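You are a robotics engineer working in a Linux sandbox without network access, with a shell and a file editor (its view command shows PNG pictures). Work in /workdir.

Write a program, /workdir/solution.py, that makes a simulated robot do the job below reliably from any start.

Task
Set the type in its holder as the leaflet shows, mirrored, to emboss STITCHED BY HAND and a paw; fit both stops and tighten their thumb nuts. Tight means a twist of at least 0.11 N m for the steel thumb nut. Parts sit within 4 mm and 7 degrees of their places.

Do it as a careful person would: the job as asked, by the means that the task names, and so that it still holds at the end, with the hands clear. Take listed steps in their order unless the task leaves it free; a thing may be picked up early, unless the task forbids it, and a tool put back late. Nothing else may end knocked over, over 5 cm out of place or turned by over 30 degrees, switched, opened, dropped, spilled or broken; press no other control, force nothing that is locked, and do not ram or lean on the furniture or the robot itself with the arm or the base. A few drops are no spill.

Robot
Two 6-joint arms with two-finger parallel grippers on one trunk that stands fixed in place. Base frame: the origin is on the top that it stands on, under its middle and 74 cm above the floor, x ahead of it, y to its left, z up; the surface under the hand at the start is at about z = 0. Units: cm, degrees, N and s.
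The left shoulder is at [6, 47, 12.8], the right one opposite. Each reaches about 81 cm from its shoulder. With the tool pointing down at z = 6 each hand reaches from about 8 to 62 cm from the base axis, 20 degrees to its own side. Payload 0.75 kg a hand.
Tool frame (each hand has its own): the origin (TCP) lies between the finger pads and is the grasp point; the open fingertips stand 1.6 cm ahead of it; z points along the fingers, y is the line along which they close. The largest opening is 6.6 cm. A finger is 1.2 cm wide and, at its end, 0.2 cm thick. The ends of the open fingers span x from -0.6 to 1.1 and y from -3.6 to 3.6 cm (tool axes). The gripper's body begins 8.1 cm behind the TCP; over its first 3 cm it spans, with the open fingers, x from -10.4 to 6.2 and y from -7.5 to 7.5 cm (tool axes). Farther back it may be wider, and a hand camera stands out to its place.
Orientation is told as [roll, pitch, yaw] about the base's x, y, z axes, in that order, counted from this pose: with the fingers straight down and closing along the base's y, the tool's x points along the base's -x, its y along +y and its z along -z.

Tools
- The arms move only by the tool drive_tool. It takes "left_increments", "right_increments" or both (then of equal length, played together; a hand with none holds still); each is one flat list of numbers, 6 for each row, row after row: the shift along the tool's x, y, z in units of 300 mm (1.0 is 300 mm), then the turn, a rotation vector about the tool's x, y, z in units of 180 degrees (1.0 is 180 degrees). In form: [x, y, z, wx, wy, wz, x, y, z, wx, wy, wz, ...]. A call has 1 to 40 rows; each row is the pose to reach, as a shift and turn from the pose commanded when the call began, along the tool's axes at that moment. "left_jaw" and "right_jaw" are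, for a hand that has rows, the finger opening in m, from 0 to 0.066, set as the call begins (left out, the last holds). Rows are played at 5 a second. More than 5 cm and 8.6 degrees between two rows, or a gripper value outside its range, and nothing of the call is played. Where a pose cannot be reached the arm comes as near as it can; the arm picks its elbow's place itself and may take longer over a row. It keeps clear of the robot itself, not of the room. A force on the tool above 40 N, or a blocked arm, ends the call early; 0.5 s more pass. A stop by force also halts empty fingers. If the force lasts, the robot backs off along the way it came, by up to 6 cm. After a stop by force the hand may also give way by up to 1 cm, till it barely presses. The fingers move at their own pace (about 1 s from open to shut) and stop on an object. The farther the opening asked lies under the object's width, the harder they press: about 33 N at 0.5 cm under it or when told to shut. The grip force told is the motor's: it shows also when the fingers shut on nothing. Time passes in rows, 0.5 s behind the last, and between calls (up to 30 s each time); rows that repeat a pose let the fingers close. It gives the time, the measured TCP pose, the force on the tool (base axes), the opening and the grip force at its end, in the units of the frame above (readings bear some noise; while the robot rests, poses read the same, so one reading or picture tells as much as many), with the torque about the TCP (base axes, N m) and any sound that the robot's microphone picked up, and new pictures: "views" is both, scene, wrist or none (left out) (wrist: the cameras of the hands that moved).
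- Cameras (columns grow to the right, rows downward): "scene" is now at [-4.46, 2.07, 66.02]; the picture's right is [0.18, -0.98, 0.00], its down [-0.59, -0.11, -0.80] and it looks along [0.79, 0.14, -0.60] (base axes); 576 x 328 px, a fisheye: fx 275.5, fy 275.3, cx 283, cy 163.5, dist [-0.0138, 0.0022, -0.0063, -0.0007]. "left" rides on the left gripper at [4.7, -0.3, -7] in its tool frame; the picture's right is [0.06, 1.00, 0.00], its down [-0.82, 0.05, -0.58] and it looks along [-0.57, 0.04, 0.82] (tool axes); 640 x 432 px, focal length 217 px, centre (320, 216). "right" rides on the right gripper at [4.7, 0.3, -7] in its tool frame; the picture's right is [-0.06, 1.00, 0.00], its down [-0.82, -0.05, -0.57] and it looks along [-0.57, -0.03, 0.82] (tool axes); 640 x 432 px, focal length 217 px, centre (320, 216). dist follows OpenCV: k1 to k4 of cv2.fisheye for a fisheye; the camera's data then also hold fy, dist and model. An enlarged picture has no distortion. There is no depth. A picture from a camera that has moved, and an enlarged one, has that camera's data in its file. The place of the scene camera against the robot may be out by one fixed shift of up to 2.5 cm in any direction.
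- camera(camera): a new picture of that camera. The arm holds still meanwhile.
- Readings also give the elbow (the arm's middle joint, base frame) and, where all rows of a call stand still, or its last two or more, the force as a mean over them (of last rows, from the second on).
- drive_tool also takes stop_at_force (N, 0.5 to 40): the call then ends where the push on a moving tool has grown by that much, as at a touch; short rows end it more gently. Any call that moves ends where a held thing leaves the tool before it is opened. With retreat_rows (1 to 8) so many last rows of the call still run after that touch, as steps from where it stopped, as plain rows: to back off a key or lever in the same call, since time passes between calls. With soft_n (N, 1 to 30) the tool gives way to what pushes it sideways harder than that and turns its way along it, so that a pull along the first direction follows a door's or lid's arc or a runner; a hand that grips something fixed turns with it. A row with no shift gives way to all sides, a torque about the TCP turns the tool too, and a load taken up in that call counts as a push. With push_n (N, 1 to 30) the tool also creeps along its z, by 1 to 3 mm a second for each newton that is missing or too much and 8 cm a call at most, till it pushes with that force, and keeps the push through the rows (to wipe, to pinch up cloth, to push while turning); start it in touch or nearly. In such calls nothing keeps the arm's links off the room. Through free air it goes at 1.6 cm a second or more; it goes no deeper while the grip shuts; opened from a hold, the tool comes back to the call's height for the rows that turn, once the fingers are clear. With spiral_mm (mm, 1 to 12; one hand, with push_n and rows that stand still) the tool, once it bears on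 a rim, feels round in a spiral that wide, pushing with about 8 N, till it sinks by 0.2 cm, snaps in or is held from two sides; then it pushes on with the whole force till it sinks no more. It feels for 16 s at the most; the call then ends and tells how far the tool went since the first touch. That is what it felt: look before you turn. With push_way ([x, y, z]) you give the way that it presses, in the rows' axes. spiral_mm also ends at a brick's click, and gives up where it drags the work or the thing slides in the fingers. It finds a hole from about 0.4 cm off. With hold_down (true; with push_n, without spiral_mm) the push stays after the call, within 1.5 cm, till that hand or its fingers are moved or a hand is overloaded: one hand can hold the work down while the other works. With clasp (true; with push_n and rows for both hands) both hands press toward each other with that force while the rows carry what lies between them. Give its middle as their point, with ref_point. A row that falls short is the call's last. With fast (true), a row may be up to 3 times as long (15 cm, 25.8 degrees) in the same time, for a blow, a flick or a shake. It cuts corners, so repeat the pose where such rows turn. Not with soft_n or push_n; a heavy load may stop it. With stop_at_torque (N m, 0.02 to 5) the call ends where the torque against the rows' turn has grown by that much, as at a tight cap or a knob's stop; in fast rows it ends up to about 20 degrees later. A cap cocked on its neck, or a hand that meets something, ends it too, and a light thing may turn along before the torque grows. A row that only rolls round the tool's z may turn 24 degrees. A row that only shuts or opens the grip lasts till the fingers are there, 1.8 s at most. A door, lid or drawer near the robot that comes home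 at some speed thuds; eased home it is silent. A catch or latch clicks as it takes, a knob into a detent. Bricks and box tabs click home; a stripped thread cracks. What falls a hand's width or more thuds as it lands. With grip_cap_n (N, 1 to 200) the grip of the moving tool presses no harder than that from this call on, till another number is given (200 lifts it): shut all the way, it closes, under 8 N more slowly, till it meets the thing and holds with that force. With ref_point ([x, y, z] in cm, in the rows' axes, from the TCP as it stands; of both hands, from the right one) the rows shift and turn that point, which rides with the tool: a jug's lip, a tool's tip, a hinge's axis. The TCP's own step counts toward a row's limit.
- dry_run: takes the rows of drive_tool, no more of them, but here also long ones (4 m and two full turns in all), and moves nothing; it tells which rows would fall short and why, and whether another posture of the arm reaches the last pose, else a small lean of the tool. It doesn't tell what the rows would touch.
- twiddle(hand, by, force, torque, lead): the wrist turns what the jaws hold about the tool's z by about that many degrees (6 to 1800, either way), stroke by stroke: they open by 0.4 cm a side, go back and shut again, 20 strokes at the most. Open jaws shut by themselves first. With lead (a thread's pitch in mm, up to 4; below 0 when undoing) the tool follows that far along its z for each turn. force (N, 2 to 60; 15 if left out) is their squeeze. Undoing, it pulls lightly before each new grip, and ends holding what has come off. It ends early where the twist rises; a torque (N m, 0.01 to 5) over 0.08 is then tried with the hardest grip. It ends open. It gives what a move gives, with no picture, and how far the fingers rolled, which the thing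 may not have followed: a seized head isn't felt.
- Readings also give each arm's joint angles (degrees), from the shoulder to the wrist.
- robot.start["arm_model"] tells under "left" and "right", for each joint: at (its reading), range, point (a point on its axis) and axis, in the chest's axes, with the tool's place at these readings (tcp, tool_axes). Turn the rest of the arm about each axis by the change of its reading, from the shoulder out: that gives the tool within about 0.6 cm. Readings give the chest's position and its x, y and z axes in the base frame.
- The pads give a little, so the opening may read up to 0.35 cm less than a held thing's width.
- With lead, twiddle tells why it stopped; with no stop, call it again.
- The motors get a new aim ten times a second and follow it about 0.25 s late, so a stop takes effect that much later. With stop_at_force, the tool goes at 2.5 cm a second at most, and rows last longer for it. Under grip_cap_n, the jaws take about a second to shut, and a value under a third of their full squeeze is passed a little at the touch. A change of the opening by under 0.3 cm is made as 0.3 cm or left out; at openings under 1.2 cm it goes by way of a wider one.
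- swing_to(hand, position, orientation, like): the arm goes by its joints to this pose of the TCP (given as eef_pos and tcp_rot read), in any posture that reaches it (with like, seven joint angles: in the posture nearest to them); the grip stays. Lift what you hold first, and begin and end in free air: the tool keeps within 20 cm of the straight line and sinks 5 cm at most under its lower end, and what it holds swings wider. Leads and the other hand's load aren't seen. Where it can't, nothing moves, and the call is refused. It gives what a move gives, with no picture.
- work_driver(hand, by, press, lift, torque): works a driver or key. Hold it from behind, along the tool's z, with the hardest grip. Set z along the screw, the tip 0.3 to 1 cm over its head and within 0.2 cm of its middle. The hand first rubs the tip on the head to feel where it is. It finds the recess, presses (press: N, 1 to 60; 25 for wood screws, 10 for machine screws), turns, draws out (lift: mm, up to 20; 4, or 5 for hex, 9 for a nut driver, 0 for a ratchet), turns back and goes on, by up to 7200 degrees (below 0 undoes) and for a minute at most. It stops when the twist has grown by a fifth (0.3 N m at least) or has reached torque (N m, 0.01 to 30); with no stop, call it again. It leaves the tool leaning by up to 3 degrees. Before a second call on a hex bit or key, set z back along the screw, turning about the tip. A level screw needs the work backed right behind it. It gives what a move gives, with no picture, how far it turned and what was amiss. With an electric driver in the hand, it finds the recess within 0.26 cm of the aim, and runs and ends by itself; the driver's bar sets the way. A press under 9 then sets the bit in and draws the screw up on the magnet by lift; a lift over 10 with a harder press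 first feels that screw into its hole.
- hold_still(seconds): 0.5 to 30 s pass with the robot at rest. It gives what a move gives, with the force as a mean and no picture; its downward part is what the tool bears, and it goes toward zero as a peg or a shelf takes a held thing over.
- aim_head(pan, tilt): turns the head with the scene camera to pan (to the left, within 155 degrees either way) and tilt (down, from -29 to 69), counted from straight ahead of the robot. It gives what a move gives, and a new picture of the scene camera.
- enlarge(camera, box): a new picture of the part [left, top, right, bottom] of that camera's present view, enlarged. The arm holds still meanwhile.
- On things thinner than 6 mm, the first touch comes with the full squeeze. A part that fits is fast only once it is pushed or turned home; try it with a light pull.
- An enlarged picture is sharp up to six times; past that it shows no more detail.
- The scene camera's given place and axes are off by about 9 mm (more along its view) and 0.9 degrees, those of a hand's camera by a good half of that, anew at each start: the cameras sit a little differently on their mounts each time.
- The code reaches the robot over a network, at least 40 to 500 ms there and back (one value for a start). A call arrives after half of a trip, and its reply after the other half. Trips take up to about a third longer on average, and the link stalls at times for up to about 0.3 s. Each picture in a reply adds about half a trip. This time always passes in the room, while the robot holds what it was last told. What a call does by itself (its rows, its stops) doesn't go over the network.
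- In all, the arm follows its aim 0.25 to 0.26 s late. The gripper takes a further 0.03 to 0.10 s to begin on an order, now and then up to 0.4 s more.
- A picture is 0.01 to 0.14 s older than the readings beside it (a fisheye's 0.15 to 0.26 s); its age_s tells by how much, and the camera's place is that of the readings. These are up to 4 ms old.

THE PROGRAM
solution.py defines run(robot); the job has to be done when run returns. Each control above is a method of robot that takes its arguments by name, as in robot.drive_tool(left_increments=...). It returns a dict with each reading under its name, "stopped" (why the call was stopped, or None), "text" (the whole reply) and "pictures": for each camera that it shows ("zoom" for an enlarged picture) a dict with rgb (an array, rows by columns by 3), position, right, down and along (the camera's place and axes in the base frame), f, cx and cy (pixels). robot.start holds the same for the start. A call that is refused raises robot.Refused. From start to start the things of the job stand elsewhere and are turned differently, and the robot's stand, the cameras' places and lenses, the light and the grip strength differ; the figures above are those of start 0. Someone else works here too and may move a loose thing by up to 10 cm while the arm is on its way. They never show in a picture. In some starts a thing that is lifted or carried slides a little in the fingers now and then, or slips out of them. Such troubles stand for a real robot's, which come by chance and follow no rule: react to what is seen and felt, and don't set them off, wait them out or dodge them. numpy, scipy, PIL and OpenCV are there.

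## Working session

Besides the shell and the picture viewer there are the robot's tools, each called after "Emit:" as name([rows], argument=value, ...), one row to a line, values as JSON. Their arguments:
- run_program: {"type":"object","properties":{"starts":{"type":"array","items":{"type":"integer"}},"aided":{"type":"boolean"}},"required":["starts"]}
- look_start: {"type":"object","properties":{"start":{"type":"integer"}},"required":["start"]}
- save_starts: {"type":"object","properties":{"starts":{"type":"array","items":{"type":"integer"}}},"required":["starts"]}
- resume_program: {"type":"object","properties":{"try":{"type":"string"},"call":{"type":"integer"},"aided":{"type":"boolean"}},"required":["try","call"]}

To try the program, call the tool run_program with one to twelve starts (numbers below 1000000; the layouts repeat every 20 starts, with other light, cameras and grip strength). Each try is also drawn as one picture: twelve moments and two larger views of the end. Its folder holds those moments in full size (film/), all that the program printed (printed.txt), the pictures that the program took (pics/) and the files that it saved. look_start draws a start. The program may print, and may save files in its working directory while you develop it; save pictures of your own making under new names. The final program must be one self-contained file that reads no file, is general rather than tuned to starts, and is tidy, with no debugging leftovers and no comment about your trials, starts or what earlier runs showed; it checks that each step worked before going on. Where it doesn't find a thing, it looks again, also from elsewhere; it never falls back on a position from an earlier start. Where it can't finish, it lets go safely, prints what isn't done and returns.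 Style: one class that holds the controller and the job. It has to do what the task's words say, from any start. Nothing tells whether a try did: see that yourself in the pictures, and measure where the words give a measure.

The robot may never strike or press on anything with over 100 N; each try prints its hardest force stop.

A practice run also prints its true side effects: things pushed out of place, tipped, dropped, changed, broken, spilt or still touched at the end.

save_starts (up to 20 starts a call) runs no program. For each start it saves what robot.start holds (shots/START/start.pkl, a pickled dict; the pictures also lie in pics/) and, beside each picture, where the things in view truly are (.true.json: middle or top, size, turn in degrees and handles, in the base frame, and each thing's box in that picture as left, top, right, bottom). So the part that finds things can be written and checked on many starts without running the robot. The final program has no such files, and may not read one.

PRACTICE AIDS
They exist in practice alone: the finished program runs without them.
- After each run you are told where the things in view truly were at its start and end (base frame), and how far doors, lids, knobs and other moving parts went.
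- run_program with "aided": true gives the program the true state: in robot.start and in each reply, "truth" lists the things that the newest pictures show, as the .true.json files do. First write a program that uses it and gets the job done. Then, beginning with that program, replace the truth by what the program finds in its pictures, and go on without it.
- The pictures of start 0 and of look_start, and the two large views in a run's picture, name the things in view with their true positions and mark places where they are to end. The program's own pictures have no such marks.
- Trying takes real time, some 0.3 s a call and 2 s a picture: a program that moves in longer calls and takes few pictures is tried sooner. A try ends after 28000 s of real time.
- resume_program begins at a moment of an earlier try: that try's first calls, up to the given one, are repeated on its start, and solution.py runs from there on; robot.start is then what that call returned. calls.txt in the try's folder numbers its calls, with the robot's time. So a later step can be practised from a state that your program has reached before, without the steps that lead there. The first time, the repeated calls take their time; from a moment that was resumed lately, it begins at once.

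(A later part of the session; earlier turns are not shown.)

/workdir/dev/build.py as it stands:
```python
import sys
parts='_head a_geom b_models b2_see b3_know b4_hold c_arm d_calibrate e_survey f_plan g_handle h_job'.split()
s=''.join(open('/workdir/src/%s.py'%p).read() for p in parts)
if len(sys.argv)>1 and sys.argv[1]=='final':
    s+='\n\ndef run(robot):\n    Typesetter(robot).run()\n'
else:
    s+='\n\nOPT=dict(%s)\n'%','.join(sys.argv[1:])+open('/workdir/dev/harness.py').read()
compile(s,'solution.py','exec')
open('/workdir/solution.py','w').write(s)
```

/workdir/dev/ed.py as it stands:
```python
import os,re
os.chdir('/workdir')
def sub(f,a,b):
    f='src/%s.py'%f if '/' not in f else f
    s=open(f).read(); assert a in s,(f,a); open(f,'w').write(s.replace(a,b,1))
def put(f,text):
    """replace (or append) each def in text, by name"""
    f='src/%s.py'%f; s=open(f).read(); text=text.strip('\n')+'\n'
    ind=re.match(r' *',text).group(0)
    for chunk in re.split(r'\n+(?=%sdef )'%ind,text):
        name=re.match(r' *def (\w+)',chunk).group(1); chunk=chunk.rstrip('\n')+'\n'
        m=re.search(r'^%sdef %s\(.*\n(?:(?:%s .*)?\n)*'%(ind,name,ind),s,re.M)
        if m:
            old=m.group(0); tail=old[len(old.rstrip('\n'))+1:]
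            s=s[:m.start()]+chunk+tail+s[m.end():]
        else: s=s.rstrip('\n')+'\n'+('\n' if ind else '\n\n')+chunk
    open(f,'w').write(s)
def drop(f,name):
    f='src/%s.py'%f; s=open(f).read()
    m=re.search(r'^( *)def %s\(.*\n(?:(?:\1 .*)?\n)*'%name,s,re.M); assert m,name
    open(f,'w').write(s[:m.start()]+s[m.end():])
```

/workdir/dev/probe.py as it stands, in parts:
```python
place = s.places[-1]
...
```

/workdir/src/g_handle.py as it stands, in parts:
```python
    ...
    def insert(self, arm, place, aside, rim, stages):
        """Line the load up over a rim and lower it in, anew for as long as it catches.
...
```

View /workdir/tmp/a.png

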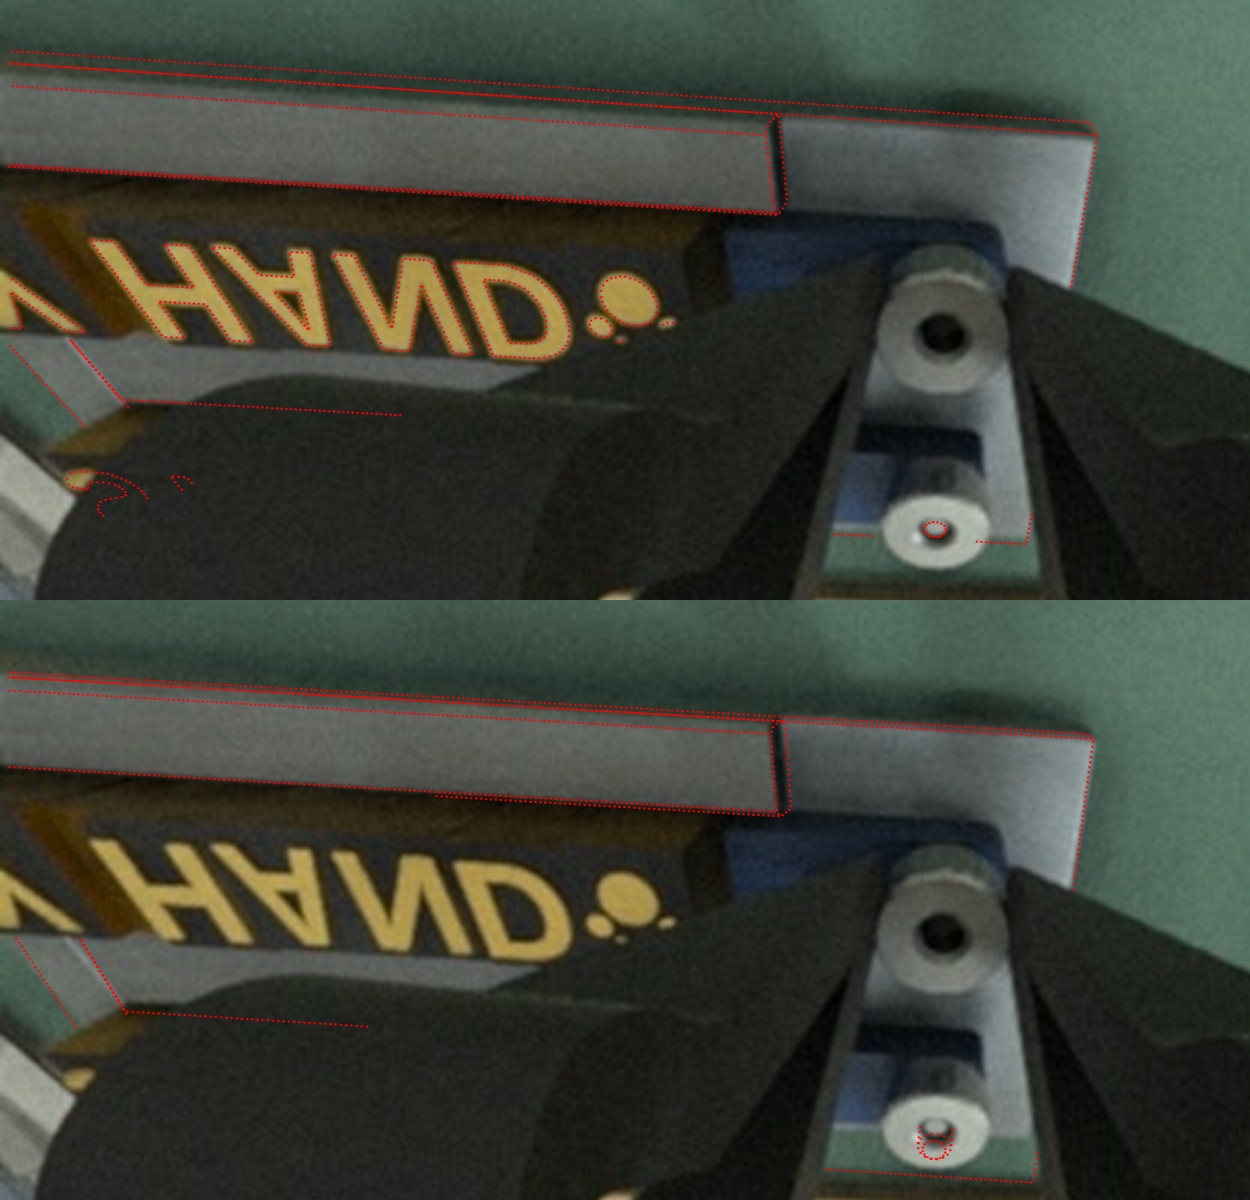

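```bash
cd /workdir && cp -r src src_bak9 && python - <<'E'
import sys; sys.path.insert(0,'/workdir/dev')
from ed import sub
sub('g_handle',"""            return off[2] < limit and (place.kind != 'nut' or np.hypot(*off[:2]) < .18)
""","""            centred = np.hypot(*off[:2]) < (.4 if off[2] < limit - .12 else .18)
            return off[2] < limit and (centred or place.kind != 'nut')
""")
E
grep -n "centred" -B6 -A3 src/g_handle.py; rm -rf runs/025_*/pics; python dev/build.py final; wc solution.py; python -c "import solution"; df -h /workdir | tail -1; du -sh runs
```

```text
213-        def sinks(aim, limit):
214-            for lower in (0, .25):
215-                self.move(arm, self.over(arm, place, x, y, aim - lower), pace=.35, touching=True)
216-                off = self.gauge(arm, place)
217-                if not limit < off[2] < rim - .2:
218-                    break
219:            centred = np.hypot(*off[:2]) < (.4 if off[2] < limit - .12 else .18)
220:            return off[2] < limit and (centred or place.kind != 'nut')
221-
222-        play = .25 if place.kind in WIDTHS else .06
223-        for attempt in range(6):
 1876 11994 96319 solution.py
/dev/vda        252G  4.6G   77G   6% /
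3.0G	runs
```

```bash
cd /workdir && cat src/_head.py src/b2_see.py src/b3_know.py src/f_plan.py; tail -12 solution.py
```

```text
"""Set STITCHED / BY HAND and a paw in the type holder, fit both stops and tighten their nuts.

Lengths are in cm and angles in degrees. A pose is a 4 x 4 matrix. A part's own frame has its
origin on its foot and z up; set in the holder, its x points to the end wall and y up the letters.
"""
from contextlib import suppress
from functools import lru_cache
from itertools import product
from types import SimpleNamespace as Record

import cv2
import numpy as np
from scipy.optimize import least_squares
from scipy.spatial import ConvexHull
from scipy.spatial.transform import Rotation


# ---------------------------------------------------------------- colours

def hues(rgb, cast=0.):
    """Red and blue against green, as logarithms, less the camera's colour cast."""
    tone = np.log(cv2.GaussianBlur(rgb, (0, 0), .8) + np.float32(5))
    return np.moveaxis(tone[..., ::2] - tone[..., 1:2] - np.float32(cast), 2, 0)


def colour_cast(rgb):
    """What a camera adds to the hues, judged by the green mat."""
    red, blue = hues(rgb)[:, rgb.max(2) > 60]
    mat = (red < np.percentile(red, 10) + .1) & (blue < .1)
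    return np.median([red[mat], blue[mat]], axis=1) - MAT_HUES


def chart(views, height, judge):
    """A map of the bench at a height: the mean over the pictures of a verdict on the hues."""
    total = count = 0
    for view in views:
        flat = rectify(view, shift(*BENCH, height), BENCH_HALF, CHART_SCALE)
        seen = cv2.erode((flat.max(2) > 60).astype(np.uint8), np.ones((3, 3)))
        total, count = total + seen * judge(*hues(flat, view.cast)), count + seen
    return (total / np.maximum(count, 1)).astype(np.float32)


def best_rectangle(evidence, size, yaws):
    """The level pose of the rectangle that gathers the most evidence on a chart."""
    reach = int(np.hypot(*size) / 2 * CHART_SCALE) + 1
    y, x = np.mgrid[-reach:reach + 1, -reach:reach + 1] / CHART_SCALE
    options = []
    for yaw in yaws:
        c, s = np.cos(np.radians(yaw)), np.sin(np.radians(yaw))
        inside = np.minimum(size[0] / 2 - abs(c * x + s * y), size[1] / 2 - abs(c * y - s * x))
        kernel = np.clip(inside * CHART_SCALE + .5, 0, 1)
        _, score, _, at = cv2.minMaxLoc(cv2.filter2D(evidence, -1, kernel, borderType=0))
        options.append((score, yaw, at))
    _, yaw, at = max(options)
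    return shift(*(np.add(at, .5) / CHART_SCALE + BENCH - BENCH_HALF)) @ turn('z', yaw)


def outline(view, corners):
    """The convex outline that these points have in a picture."""
    local = carry(inverse(view.camera), corners)
    local[:, 2] = np.maximum(local[:, 2], 1)
    return cv2.convexHull(project(view, local).astype(np.float32))[:, 0]


def blank(mask, view, corners, margin):
    """Clear a mask where a convex thing shows, and `margin` pixels round it."""
    line = [np.round(outline(view, corners) - .5).astype(np.int32)]
    cv2.fillPoly(mask, line, 0)
    cv2.polylines(mask, line, True, 0, 2 * int(margin) + 1)


def metal(view):
    """Which pixels are neither mat nor wood."""
    red, blue = hues(view.rgb, view.cast)
    light = cv2.GaussianBlur(view.rgb, (0, 0), .8)
    mat = (red < -.1) & (blue > -.45) & (blue < .03)
    wood = (red > .06) & (blue > -.55) & (blue < -.15)
    wood &= light[..., 0] > .45 * np.percentile(light[..., 0], 90)
    glare = (light[..., 0] > 247) & (light[..., 2] < 250) & (blue > -.55)
    return (~(mat | wood | glare)).astype(np.uint8)


def strike_out(mask, view, things, margin):
    """Clear a mask where known things show, but for what is brass or blue on the grey holder."""
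    blue = hues(view.rgb, view.cast)[1]
    for shape, where in things:
        spared = mask & ((blue < -.6) | (blue > .12)) if shape is HOLDER else 0
        for body in shape.bodies:
            blank(mask, view, carry(where, body), margin)
        mask |= spared


# ---------------------------------------------------------------- telling the parts apart

def stencil(kind, yaw):
    """A piece of type from above, a pixel a mm: its bright letter, and the face round it."""
    x = WIDTHS[kind] / 2 - .05
    layers = []
    for lines in (glyph(kind), [[(x, .95, 0), (-x, .95, 0), (-x, -.95, 0), (x, -.95, 0)]]):
        fine = np.zeros((108, 108), np.float32)
        lines = [np.round(carry(turn('z', yaw), line)[:, :2] * 640 + 856).astype(np.int32) for line in lines]
        cv2.fillPoly(fine, lines, 1, shift=4)
        layers.append(cv2.resize(fine, (27, 27), interpolation=cv2.INTER_AREA))
    ink, face = cv2.GaussianBlur(layers[0], (0, 0), .7).ravel(), (layers[1] > .6).ravel()
    ink = face * (ink - ink[face].mean())
    return ink / np.linalg.norm(ink), face / face.sum()


STENCIL_KEYS = [(kind, yaw) for kind in GLYPHS for yaw in range(0, 360, 6)]
STENCILS = np.float32([stencil(*key) for key in STENCIL_KEYS]).transpose(1, 2, 0)


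def letter_guesses(view, plane):
    """The likeliest letters whose face lies near a pose: likeness, kind and pose."""
    flat = cv2.GaussianBlur(rectify(view, plane, (2.55, 2.55), 10)[..., 0].astype(np.float32), (0, 0), .6)
    patches = np.lib.stride_tricks.sliding_window_view(flat, (27, 27)).reshape(-1, 27 * 27)
    ink, face = STENCILS
    variance = patches ** 2 @ face - (patches @ face) ** 2
    likeness = patches @ ink / np.sqrt((np.maximum(variance, 0) + 25) * (face > 0).sum(0))
    best = likeness.max(0).reshape(len(GLYPHS), -1)
    guesses = []
    for k in np.argsort(-best.max(1))[:3]:
        key = k * best.shape[1] + best[k].argmax()
        kind, yaw = STENCIL_KEYS[key]
        row, column = divmod(likeness[:, key].argmax(), 25)
        place = shift((column - 12) / 10, (row - 12) / 10, -FACE)
        guesses.append((best[k].max(), kind, plane @ place @ turn('z', yaw)))
    return guesses


def attitudes(kind):
    """Ways in which a part may lie, as rotations; in groups, the first leaning, the others resting."""
    abouts = {'stop': range(0, 360, 45), 'nut': [0]}.get(kind, (0, 45, 90))
    angles = range(15, 91, 15) if kind in ('stop', 'nut') else range(60 if kind in PLAIN else 15, 181, 15)
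    tips = [(about, angle) for about in abouts for angle in angles if angle < 180 or about == 0]
    tips += [(0, 0)] * (kind not in PLAIN)
    resting = [[(about, angle)] for about, angle in tips if about % 90 == 0 and angle % 90 == 0]
    leaning = [tip for tip in tips if [tip] not in resting]
    return [np.array([(turn('z', yaw) @ turn('x', angle) @ turn('z', about))[:3, :3]
                      for about, angle in group for yaw in range(0, 360, 8)])
            for group in [leaning] + resting]


ATTITUDES = {kind: attitudes(kind) for kind in PARTS if kind not in GLYPHS}


def blob(mask, pixel, size):
    """The patch of a mask that lies nearest to a pixel, rid of lines thinner than `size`."""
    disc = cv2.getStructuringElement(cv2.MORPH_ELLIPSE, (int(size) | 1,) * 2)
    mask = cv2.morphologyEx(mask.astype(np.uint8), cv2.MORPH_OPEN, disc)
    lines = cv2.findContours(mask, cv2.RETR_EXTERNAL, cv2.CHAIN_APPROX_NONE)[0]
    lines = [line for line in lines if cv2.contourArea(line) > 4 * size ** 2]
    nearness = [cv2.pointPolygonTest(line, tuple(map(float, pixel)), True) for line in lines]
    return lines[np.argmax(nearness)][:, 0] + .5 if lines and max(nearness) > -3 * size else None


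def outline_guesses(view, line, kind, ground):
    """Poses in which a part would have this outline: misfit, kind, pose and whether it rests."""
    shape, eye = PARTS[kind], view.camera[:3, 3]
    middle = on_plane(view, line.mean(0), ground + .9)[0] - eye
    rays = on_plane(view, line, ground) - eye
    rim = rays * (middle @ middle / (rays @ middle))[:, None] - middle
    across = np.array(ring(0, 0, 0, 1))[:, :2] @ np.linalg.svd(middle[None])[2][1:]
    guesses = []
    for group, turns in enumerate(ATTITUDES[kind]):
        corners = (shape.corners - shape.middle) @ turns.transpose(0, 2, 1)
        miss = (rim @ across.T).max(0) - (corners @ across.T).max(1)
        slide = miss @ across * 2 / len(across)
        misfit = np.sqrt(((miss - slide @ across.T) ** 2).mean(1))
        for _ in range(30 if kind == 'nut' else 4 if group else 6):
            k = misfit.argmin()
            if np.isfinite(misfit[k]):
                way = middle + slide[k]
                place = eye + way * (ground - corners[k, :, 2].min() - eye[2]) / way[2]
                guesses.append((misfit[k], kind, pose(turns[k], place - turns[k] @ shape.middle), group > 0))
            agreement = (turns * turns[k]).sum(1)
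            misfit[(abs(agreement[:, 2]) if kind == 'nut' else agreement.mean(1)) > .93] = np.inf
    return guesses


def overlap(view, line, corners):
    """How well a thing's outline and a patch's agree, from 0 to 1."""
    a, b = cv2.convexHull(line.astype(np.float32)), outline(view, corners)
    both = cv2.intersectConvexConvex(a, b)[0]
    return both / (cv2.contourArea(a) + cv2.contourArea(b) - both)


def letter_options(view, point, covers):
    """The letters that may stand at a point, upright or leaning, with their scores."""
    for likeness, kind, guess in letter_guesses(view, shift(*point) @ shift(z=FACE / 2)):
        for yaw in () if likeness < .6 else (0, 180) if kind in 'SH' else (0,):
            start = guess @ turn('z', yaw)
            tipped = [start @ shift(z=FACE) @ turn(axis, angle) @ shift(z=-FACE)
                      for axis in 'xy' for angle in (-20, 20)]
            for rests, starts in ((True, [start]), (False, tipped)):
                found = search(view, PARTS[kind], starts, spread(.3, .5, 1 if rests else 12, 5), covers, .3)
                yield Record(kind=kind, pose=found.pose, rests=rests,
                             score=found.cover + .12 * rests + likeness - .8)


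def tippings(view, part, ground):
    """Poses in which a part leans each way from this one, on the ground and along the same line of sight."""
    middle, ray = shift(*centre(part)), centre(part) - view.camera[:3, 3]
    for yaw in range(0, 360, 30):
        where = middle @ turn('z', yaw) @ turn('x', 18) @ turn('z', -yaw) @ inverse(middle) @ part.pose
        foot = carry(where, PARTS[part.kind].corners)[:, 2].min()
        yield shift(*ray * (ground - foot) / ray[2]) @ where


def plain_outline(view, point, covers):
    """By the colour at a point: the kinds that may lie there, their outline and how far to trust it."""
    pixel = project(view, carry(inverse(view.camera), point))
    size = .35 * view.f / np.linalg.norm(point - view.camera[:3, 3])
    red, blue = hues(cv2.GaussianBlur(view.rgb, (0, 0), 1.2), view.cast)
    steel = (abs(red) < .1) & (blue > -.2) & (view.rgb[..., 1] > .55 * np.median(view.rgb[..., 1]))
    if blob(blue > .15, pixel, size) is not None:
        kinds, mask, trust = ['stop'], metal(view), 1
    elif blob(blue < -.7, pixel, size) is not None:
        kinds, mask, trust = ['space', *PLAIN], np.uint8(blue < np.where(red < .03, -.35, -.49)), 2.5
    elif blob(steel, pixel, size) is not None:
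        kinds, mask, trust = ['nut'], metal(view), .5
    else:
        return [], None, 0
    strike_out(mask, view, covers, size / 4)
    return kinds, blob(mask, pixel, size), trust


def plain_options(view, point, grounds, covers):
    """The parts that show no letter and may lie at a point, with their scores."""
    def rate(kind, guess, rests):
        found = fit(view, PARTS[kind], guess, spread(.3, .15, 1 if rests else 12, 6, guess), covers, .4)
        corners = carry(found.pose, PARTS[kind].corners)
        afloat = abs(corners[:, 2].min() - carry(guess, PARTS[kind].corners)[:, 2].min())
        score = found.cover + trust * (overlap(view, line, corners) - .9) - .6 * max(afloat - .25, 0)
        score += .12 * rests + .25 * (kind == 'nut')
        return Record(kind=kind, pose=found.pose, rests=rests, score=score)

    kinds, line, trust = plain_outline(view, point, covers)
    if line is None:
        return []
    guesses = [guess for kind, ground in product(kinds, grounds)
               for guess in outline_guesses(view, line, kind, ground) if guess[3] or ground == min(grounds)]
    guesses.sort(key=lambda guess: guess[0] - .05 * guess[3])
    options = [rate(*guess[1:]) for guess in guesses[:40]]
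    best = max(options, key=lambda option: option.score)
    if best.score < .9:
        options += [rate(best.kind, guess, False) for guess in tippings(view, best, min(grounds))]
    return options


def recognise(view, point, grounds, things):
    """The part that a close-up shows at a point, with its pose and a score; None if there is none."""
    point = on_plane(view, project(view, carry(inverse(view.camera), point)), np.mean(grounds) + 1)[0]
    covers = [(shape, where) for shape, where in things if shape is not BOARD]
    known = [carry(where, shape.middle) for shape, where in covers]
    options = [option for option in letter_options(view, point, covers)
               if all(distance(centre(option), other) > .6 for other in known)]
    if max([option.score for option in options], default=0) < .8:
        options += plain_options(view, point, grounds, covers)
    for option in options:
        option.score -= .2 * (not option.rests and not propped(option, things))
    return max(options, key=lambda option: option.score, default=None)


def read_side(view, guess, covers):
    """The letter on a lying piece of type that is taken to be in this pose; None if it shows none."""
    options = []
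    for likeness, kind, start in letter_guesses(view, guess @ shift(z=FACE)):
        if likeness > .5:
            found = fit(view, PARTS[kind], start, spread(.3, .3, 4, 6, start), covers, .4)
            options.append(Record(kind=kind, pose=found.pose, rests=True, score=found.cover + likeness - .6))
    options = [option for option in options if option.score > .7]
    return max(options, key=lambda option: option.score, default=None)


def spun(kind, axis, angle):
    """A turn of a part about its middle."""
    middle = shift(*PARTS[kind].middle)
    return middle @ turn(axis, angle) @ inverse(middle)


def centre(part):
    return carry(part.pose, PARTS[part.kind].middle)


def find_foot(view, part, covers):
    """Turn the space's pose so that its bevelled foot is where the picture shows it."""
    turns = [part.pose @ spun(part.kind, 'x', angle) for angle in range(0, 360, 90)]
    fits = [fit(view, PARTS[part.kind], where, spread(.15, .2, 2, 2, where), covers, .25) for where in turns]
    part.pose = max(fits, key=lambda found: found.cover).pose


def propped(part, things):
    """Whether a part touches one of these things that it could lean on."""
    shape = PARTS[part.kind]
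    foot = carry(part.pose, shape.corners)[:, 2].min()
    return any(carry(where, other.corners)[:, 2].max() > foot + .15
               and separation(shape, part.pose, other, where) < .45 for other, where in things)


def nut_by_edges(view, point, covers):
    """The fit of a nut that shows its bore near a point, judged by edges alone; None if there is none."""
    def facing(where):
        return abs((inverse(view.camera) @ where)[:3, 2] @ local) > .45 * np.linalg.norm(local)

    shape, local = PARTS['nut'], carry(inverse(view.camera), point)
    middle, scale = project(view, local), view.f / local[2]
    down, right = np.gradient(cv2.GaussianBlur(np.log(view.rgb[..., 1] + np.float32(25)), (0, 0), 1))
    ridges = cv2.GaussianBlur(np.dstack([down ** 2 - right ** 2, -2 * down * right])
                              / (down ** 2 + right ** 2 + .02 ** 2)[..., None], (0, 0), .04 * scale)
    mask = np.ones(down.shape, np.uint8)
    strike_out(mask, view, covers, .3 * scale)
    reach, guesses = int(2.2 * scale), []
    for where in filter(facing, (pose(rot, point - rot @ shape.middle)
                                 for rot in np.vstack(ATTITUDES['nut'])[::3])):
        _, pixels, along, _ = visible_edges(view, shape, where, step=3)
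        kernel, (x, y) = np.zeros((2 * reach + 1, 2 * reach + 1, 2), np.float32), along.T
        column, row = np.round(pixels - middle + reach).astype(int).T
        kernel[row, column] = np.c_[x * x - y * y, 2 * x * y] / np.sqrt(len(pixels))
        match = sum(cv2.filter2D(ridges[..., k], -1, kernel[..., k]) for k in (0, 1))
        _, score, _, pixel = cv2.minMaxLoc(match, mask)
        guesses.append((-score, shift(*on_plane(view, pixel, point[2])[0] - point) @ where))
    fits = [fit(view, shape, where, spread(.3, .7, 12, 12, where), covers, .4, 60)
            for _, where in sorted(guesses, key=lambda guess: guess[0])[:20]]
    return max((found for found in fits if facing(found.pose) and found.cover > .6),
               key=lambda found: found.cover, default=None)


def grounded(part):
    """A part's pose with its lowest corner on the mat or on a board, if it is about at that height."""
    foot = carry(part.pose, PARTS[part.kind].corners)[:, 2].min()
    return shift(z=(BOARD_TOP * (foot > BOARD_TOP / 2) - foot) * (foot < 1.15)) @ part.pose

    # ------------------------------------------------------------ planning

    def clearance(self, hand, gap, but=None):
        """How far the gripper stays from the bench and from what stands on it."""
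        gripper = gripper_model(round(gap, 1))
        near = around(self.fixtures() + self.pieces(but), hand[:, 3], 20)
        return min(carry(hand, gripper.corners)[:, 2].min(),
                   *(separation(gripper, hand, shape, where) for shape, where in near))

    def reaches(self, arm, hand):
        """Whether an arm can come down to a pose from the height at which it travels."""
        return all(self.posture(arm, where, 1) is not None for where in (raised(hand), hand))

    def pick_up(self, arm, part, where, grip):
        """How an arm would take a part with this grip, and the room that it has; None if it cannot reach."""
        hand, width = where @ grip, girth(part.kind, grip)
        tried = any((abs(untwist(inverse(hand) @ other)) < np.repeat([.6, .15], 3)).all()
                    for other in self.failed_grips)
        if tried or hand[2, 2] > -.6 or not self.reaches(arm, hand):
            return None
        for play in (.6, .4, .25):
            room = min(self.clearance(hand, width + 2 * play, part), .6 * play)
            if room > .5 * play:
                break
        return Record(arm=arm, pose=where, grip=grip, opening=width + 2 * play, room=room, goal=None)

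    def plan_setting(self, part, place):
        """The best way to take a part straight to its place, or None."""
        if place is None or part.kind != place.kind or lean(part.pose) > 35:
            return None
        options = []
        for arm in self.arms:
            for rank, grip in enumerate(setting_grips(part.kind)):
                goal = self.holder @ place.pose @ grip
                gap = girth(part.kind, grip) + .4
                if not self.reaches(arm, goal) or self.clearance(goal, gap, part) < .1:
                    continue
                for plan in (self.pick_up(arm, part, part.pose @ twin, grip) for twin in twins(part.kind)):
                    if plan and plan.room > .14:
                        roll = abs(self.posture(arm, goal)[5] - self.posture(arm, plan.pose @ grip)[5])
                        away = distance(goal[:, 3], arm.points[1]) + distance(plan.pose[:, 3], arm.points[1])
                        merit = plan.room - roll / 4000 - away / 500 - .05 * rank
                        options.append((merit + self.random.normal(0, .015), plan))
                if part.kind == 'nut':
                    break
        return max(options, key=lambda option: option[0])[1] if options else None

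    def free_spots(self, part):
        """Points on the mat and the boards with room round them, the roomiest first."""
        taken = np.vstack([centre(other) for other in self.parts if other is not part]
                          + [carry(self.holder, box(np.linspace(-9, 9, 7), (-4, 0, 4), (0,)))])
        spots = []
        for x, y in product(range(14, 42, 2), range(-34, 35, 2)):
            heights = {self.ground(point) for point in ring(x, y, 0, 3.5, 6)}
            room = np.linalg.norm(taken[:, :2] - (x, y), axis=1).min()
            out = distance((x, y), self.nearer_arm((x, y)).points[1])
            if len(heights) == 1 and room > 4.5 and out > 25:
                spots.append((min(room, 11) - distance((x, y), centre(part)) / 30, (x, y, heights.pop())))
        return [point for _, point in sorted(spots, reverse=True)]

    def put_down(self, arm, part, grip, rest, spots, useful=lambda where: True):
        """A pose at one of the spots in which an arm can set down a part so held, or None."""
        hand, gap = rest @ grip, girth(part.kind, grip) + 1.2
        lowest = carry(hand, gripper_model(2.).corners)[:, 2].min()
        if hand[2, 2] > -.6 or abs(hand[2, 1]) > .3 or lowest < .1:
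            return None
        for spot in [spot for spot in spots if distance(spot, arm.points[1]) < 55][:12:3]:
            goals = [shift(*spot) @ turn('z', yaw) @ rest for yaw in range(0, 360, 30)]
            for goal in sorted(goals, key=lambda goal: (goal @ grip)[0, 0]):
                hand = goal @ grip
                if self.reaches(arm, hand) and self.clearance(hand, gap, part) > .1 and useful(goal):
                    return goal
        return None

    def plan_shift(self, part, spots, rests, least, useful=lambda where: True):
        """A way to set a part down elsewhere in one of these resting poses, with this much room, or None."""
        arms = sorted(self.arms, key=lambda arm: distance(arm.points[1], centre(part)))
        failures = 0
        for grip, arm in product(other_grips(part), arms):
            fitting = [rest for rest in rests if (rest @ grip)[2, 2] < -.6]
            plan = fitting and self.pick_up(arm, part, part.pose, grip)
            for rest in fitting if plan and plan.room >= least and failures < 12 else ():
                plan.goal = self.put_down(arm, part, grip, rest, spots, useful)
                if plan.goal is not None:
                    return plan
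                failures += 1
        return None

    def plan(self, part, place):
        """The next step for a part: to its place, or upright, or to where one of these can be done."""
        def promising(where):
            actual, part.pose = part.pose, where
            step = self.plan_shift(part, spots, better, max(least, .12)) or self.plan_setting(part, place)
            part.pose = actual
            return step is not None

        spots, now = self.free_spots(part), disorder(part.kind, part.pose)
        shared = [spot for spot in spots if all(distance(spot, arm.points[1]) < 55 for arm in self.arms)]
        better = [rest for rest in resting_poses(part.kind) if disorder(part.kind, rest) < now]
        alike = [rest for rest in resting_poses(part.kind) if disorder(part.kind, rest) == now]
        plan = (self.plan_setting(part, place) or self.plan_shift(part, spots, better, .3)
                or self.plan_shift(part, spots, better, .18))
        for least in (.3, .2, .1, 0, -.1, -.2):
            plan = (plan or self.plan_shift(part, spots if better else shared, alike, least, promising)
                    or self.plan_shift(part, spots, better + alike, least))
        if not plan:
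            self.failed_grips.clear()
            raise RuntimeError('the fingers cannot get at the %s' % part.kind)
        return plan
                if all(place.done for place in self.places) or self.setbacks > 24:
                    break
                if not self.persist(self.work, 1):
                    self.persist(self.recover)
            self.persist(self.finish)
        undone = [place.kind for place in self.places
                  if not place.done or place.kind == 'nut' and place.twist < TIGHT]
        print('Not done: ' + ', '.join(undone) if undone else 'The type is set and both nuts are tight.')


def run(robot):
    Typesetter(robot).run()
```

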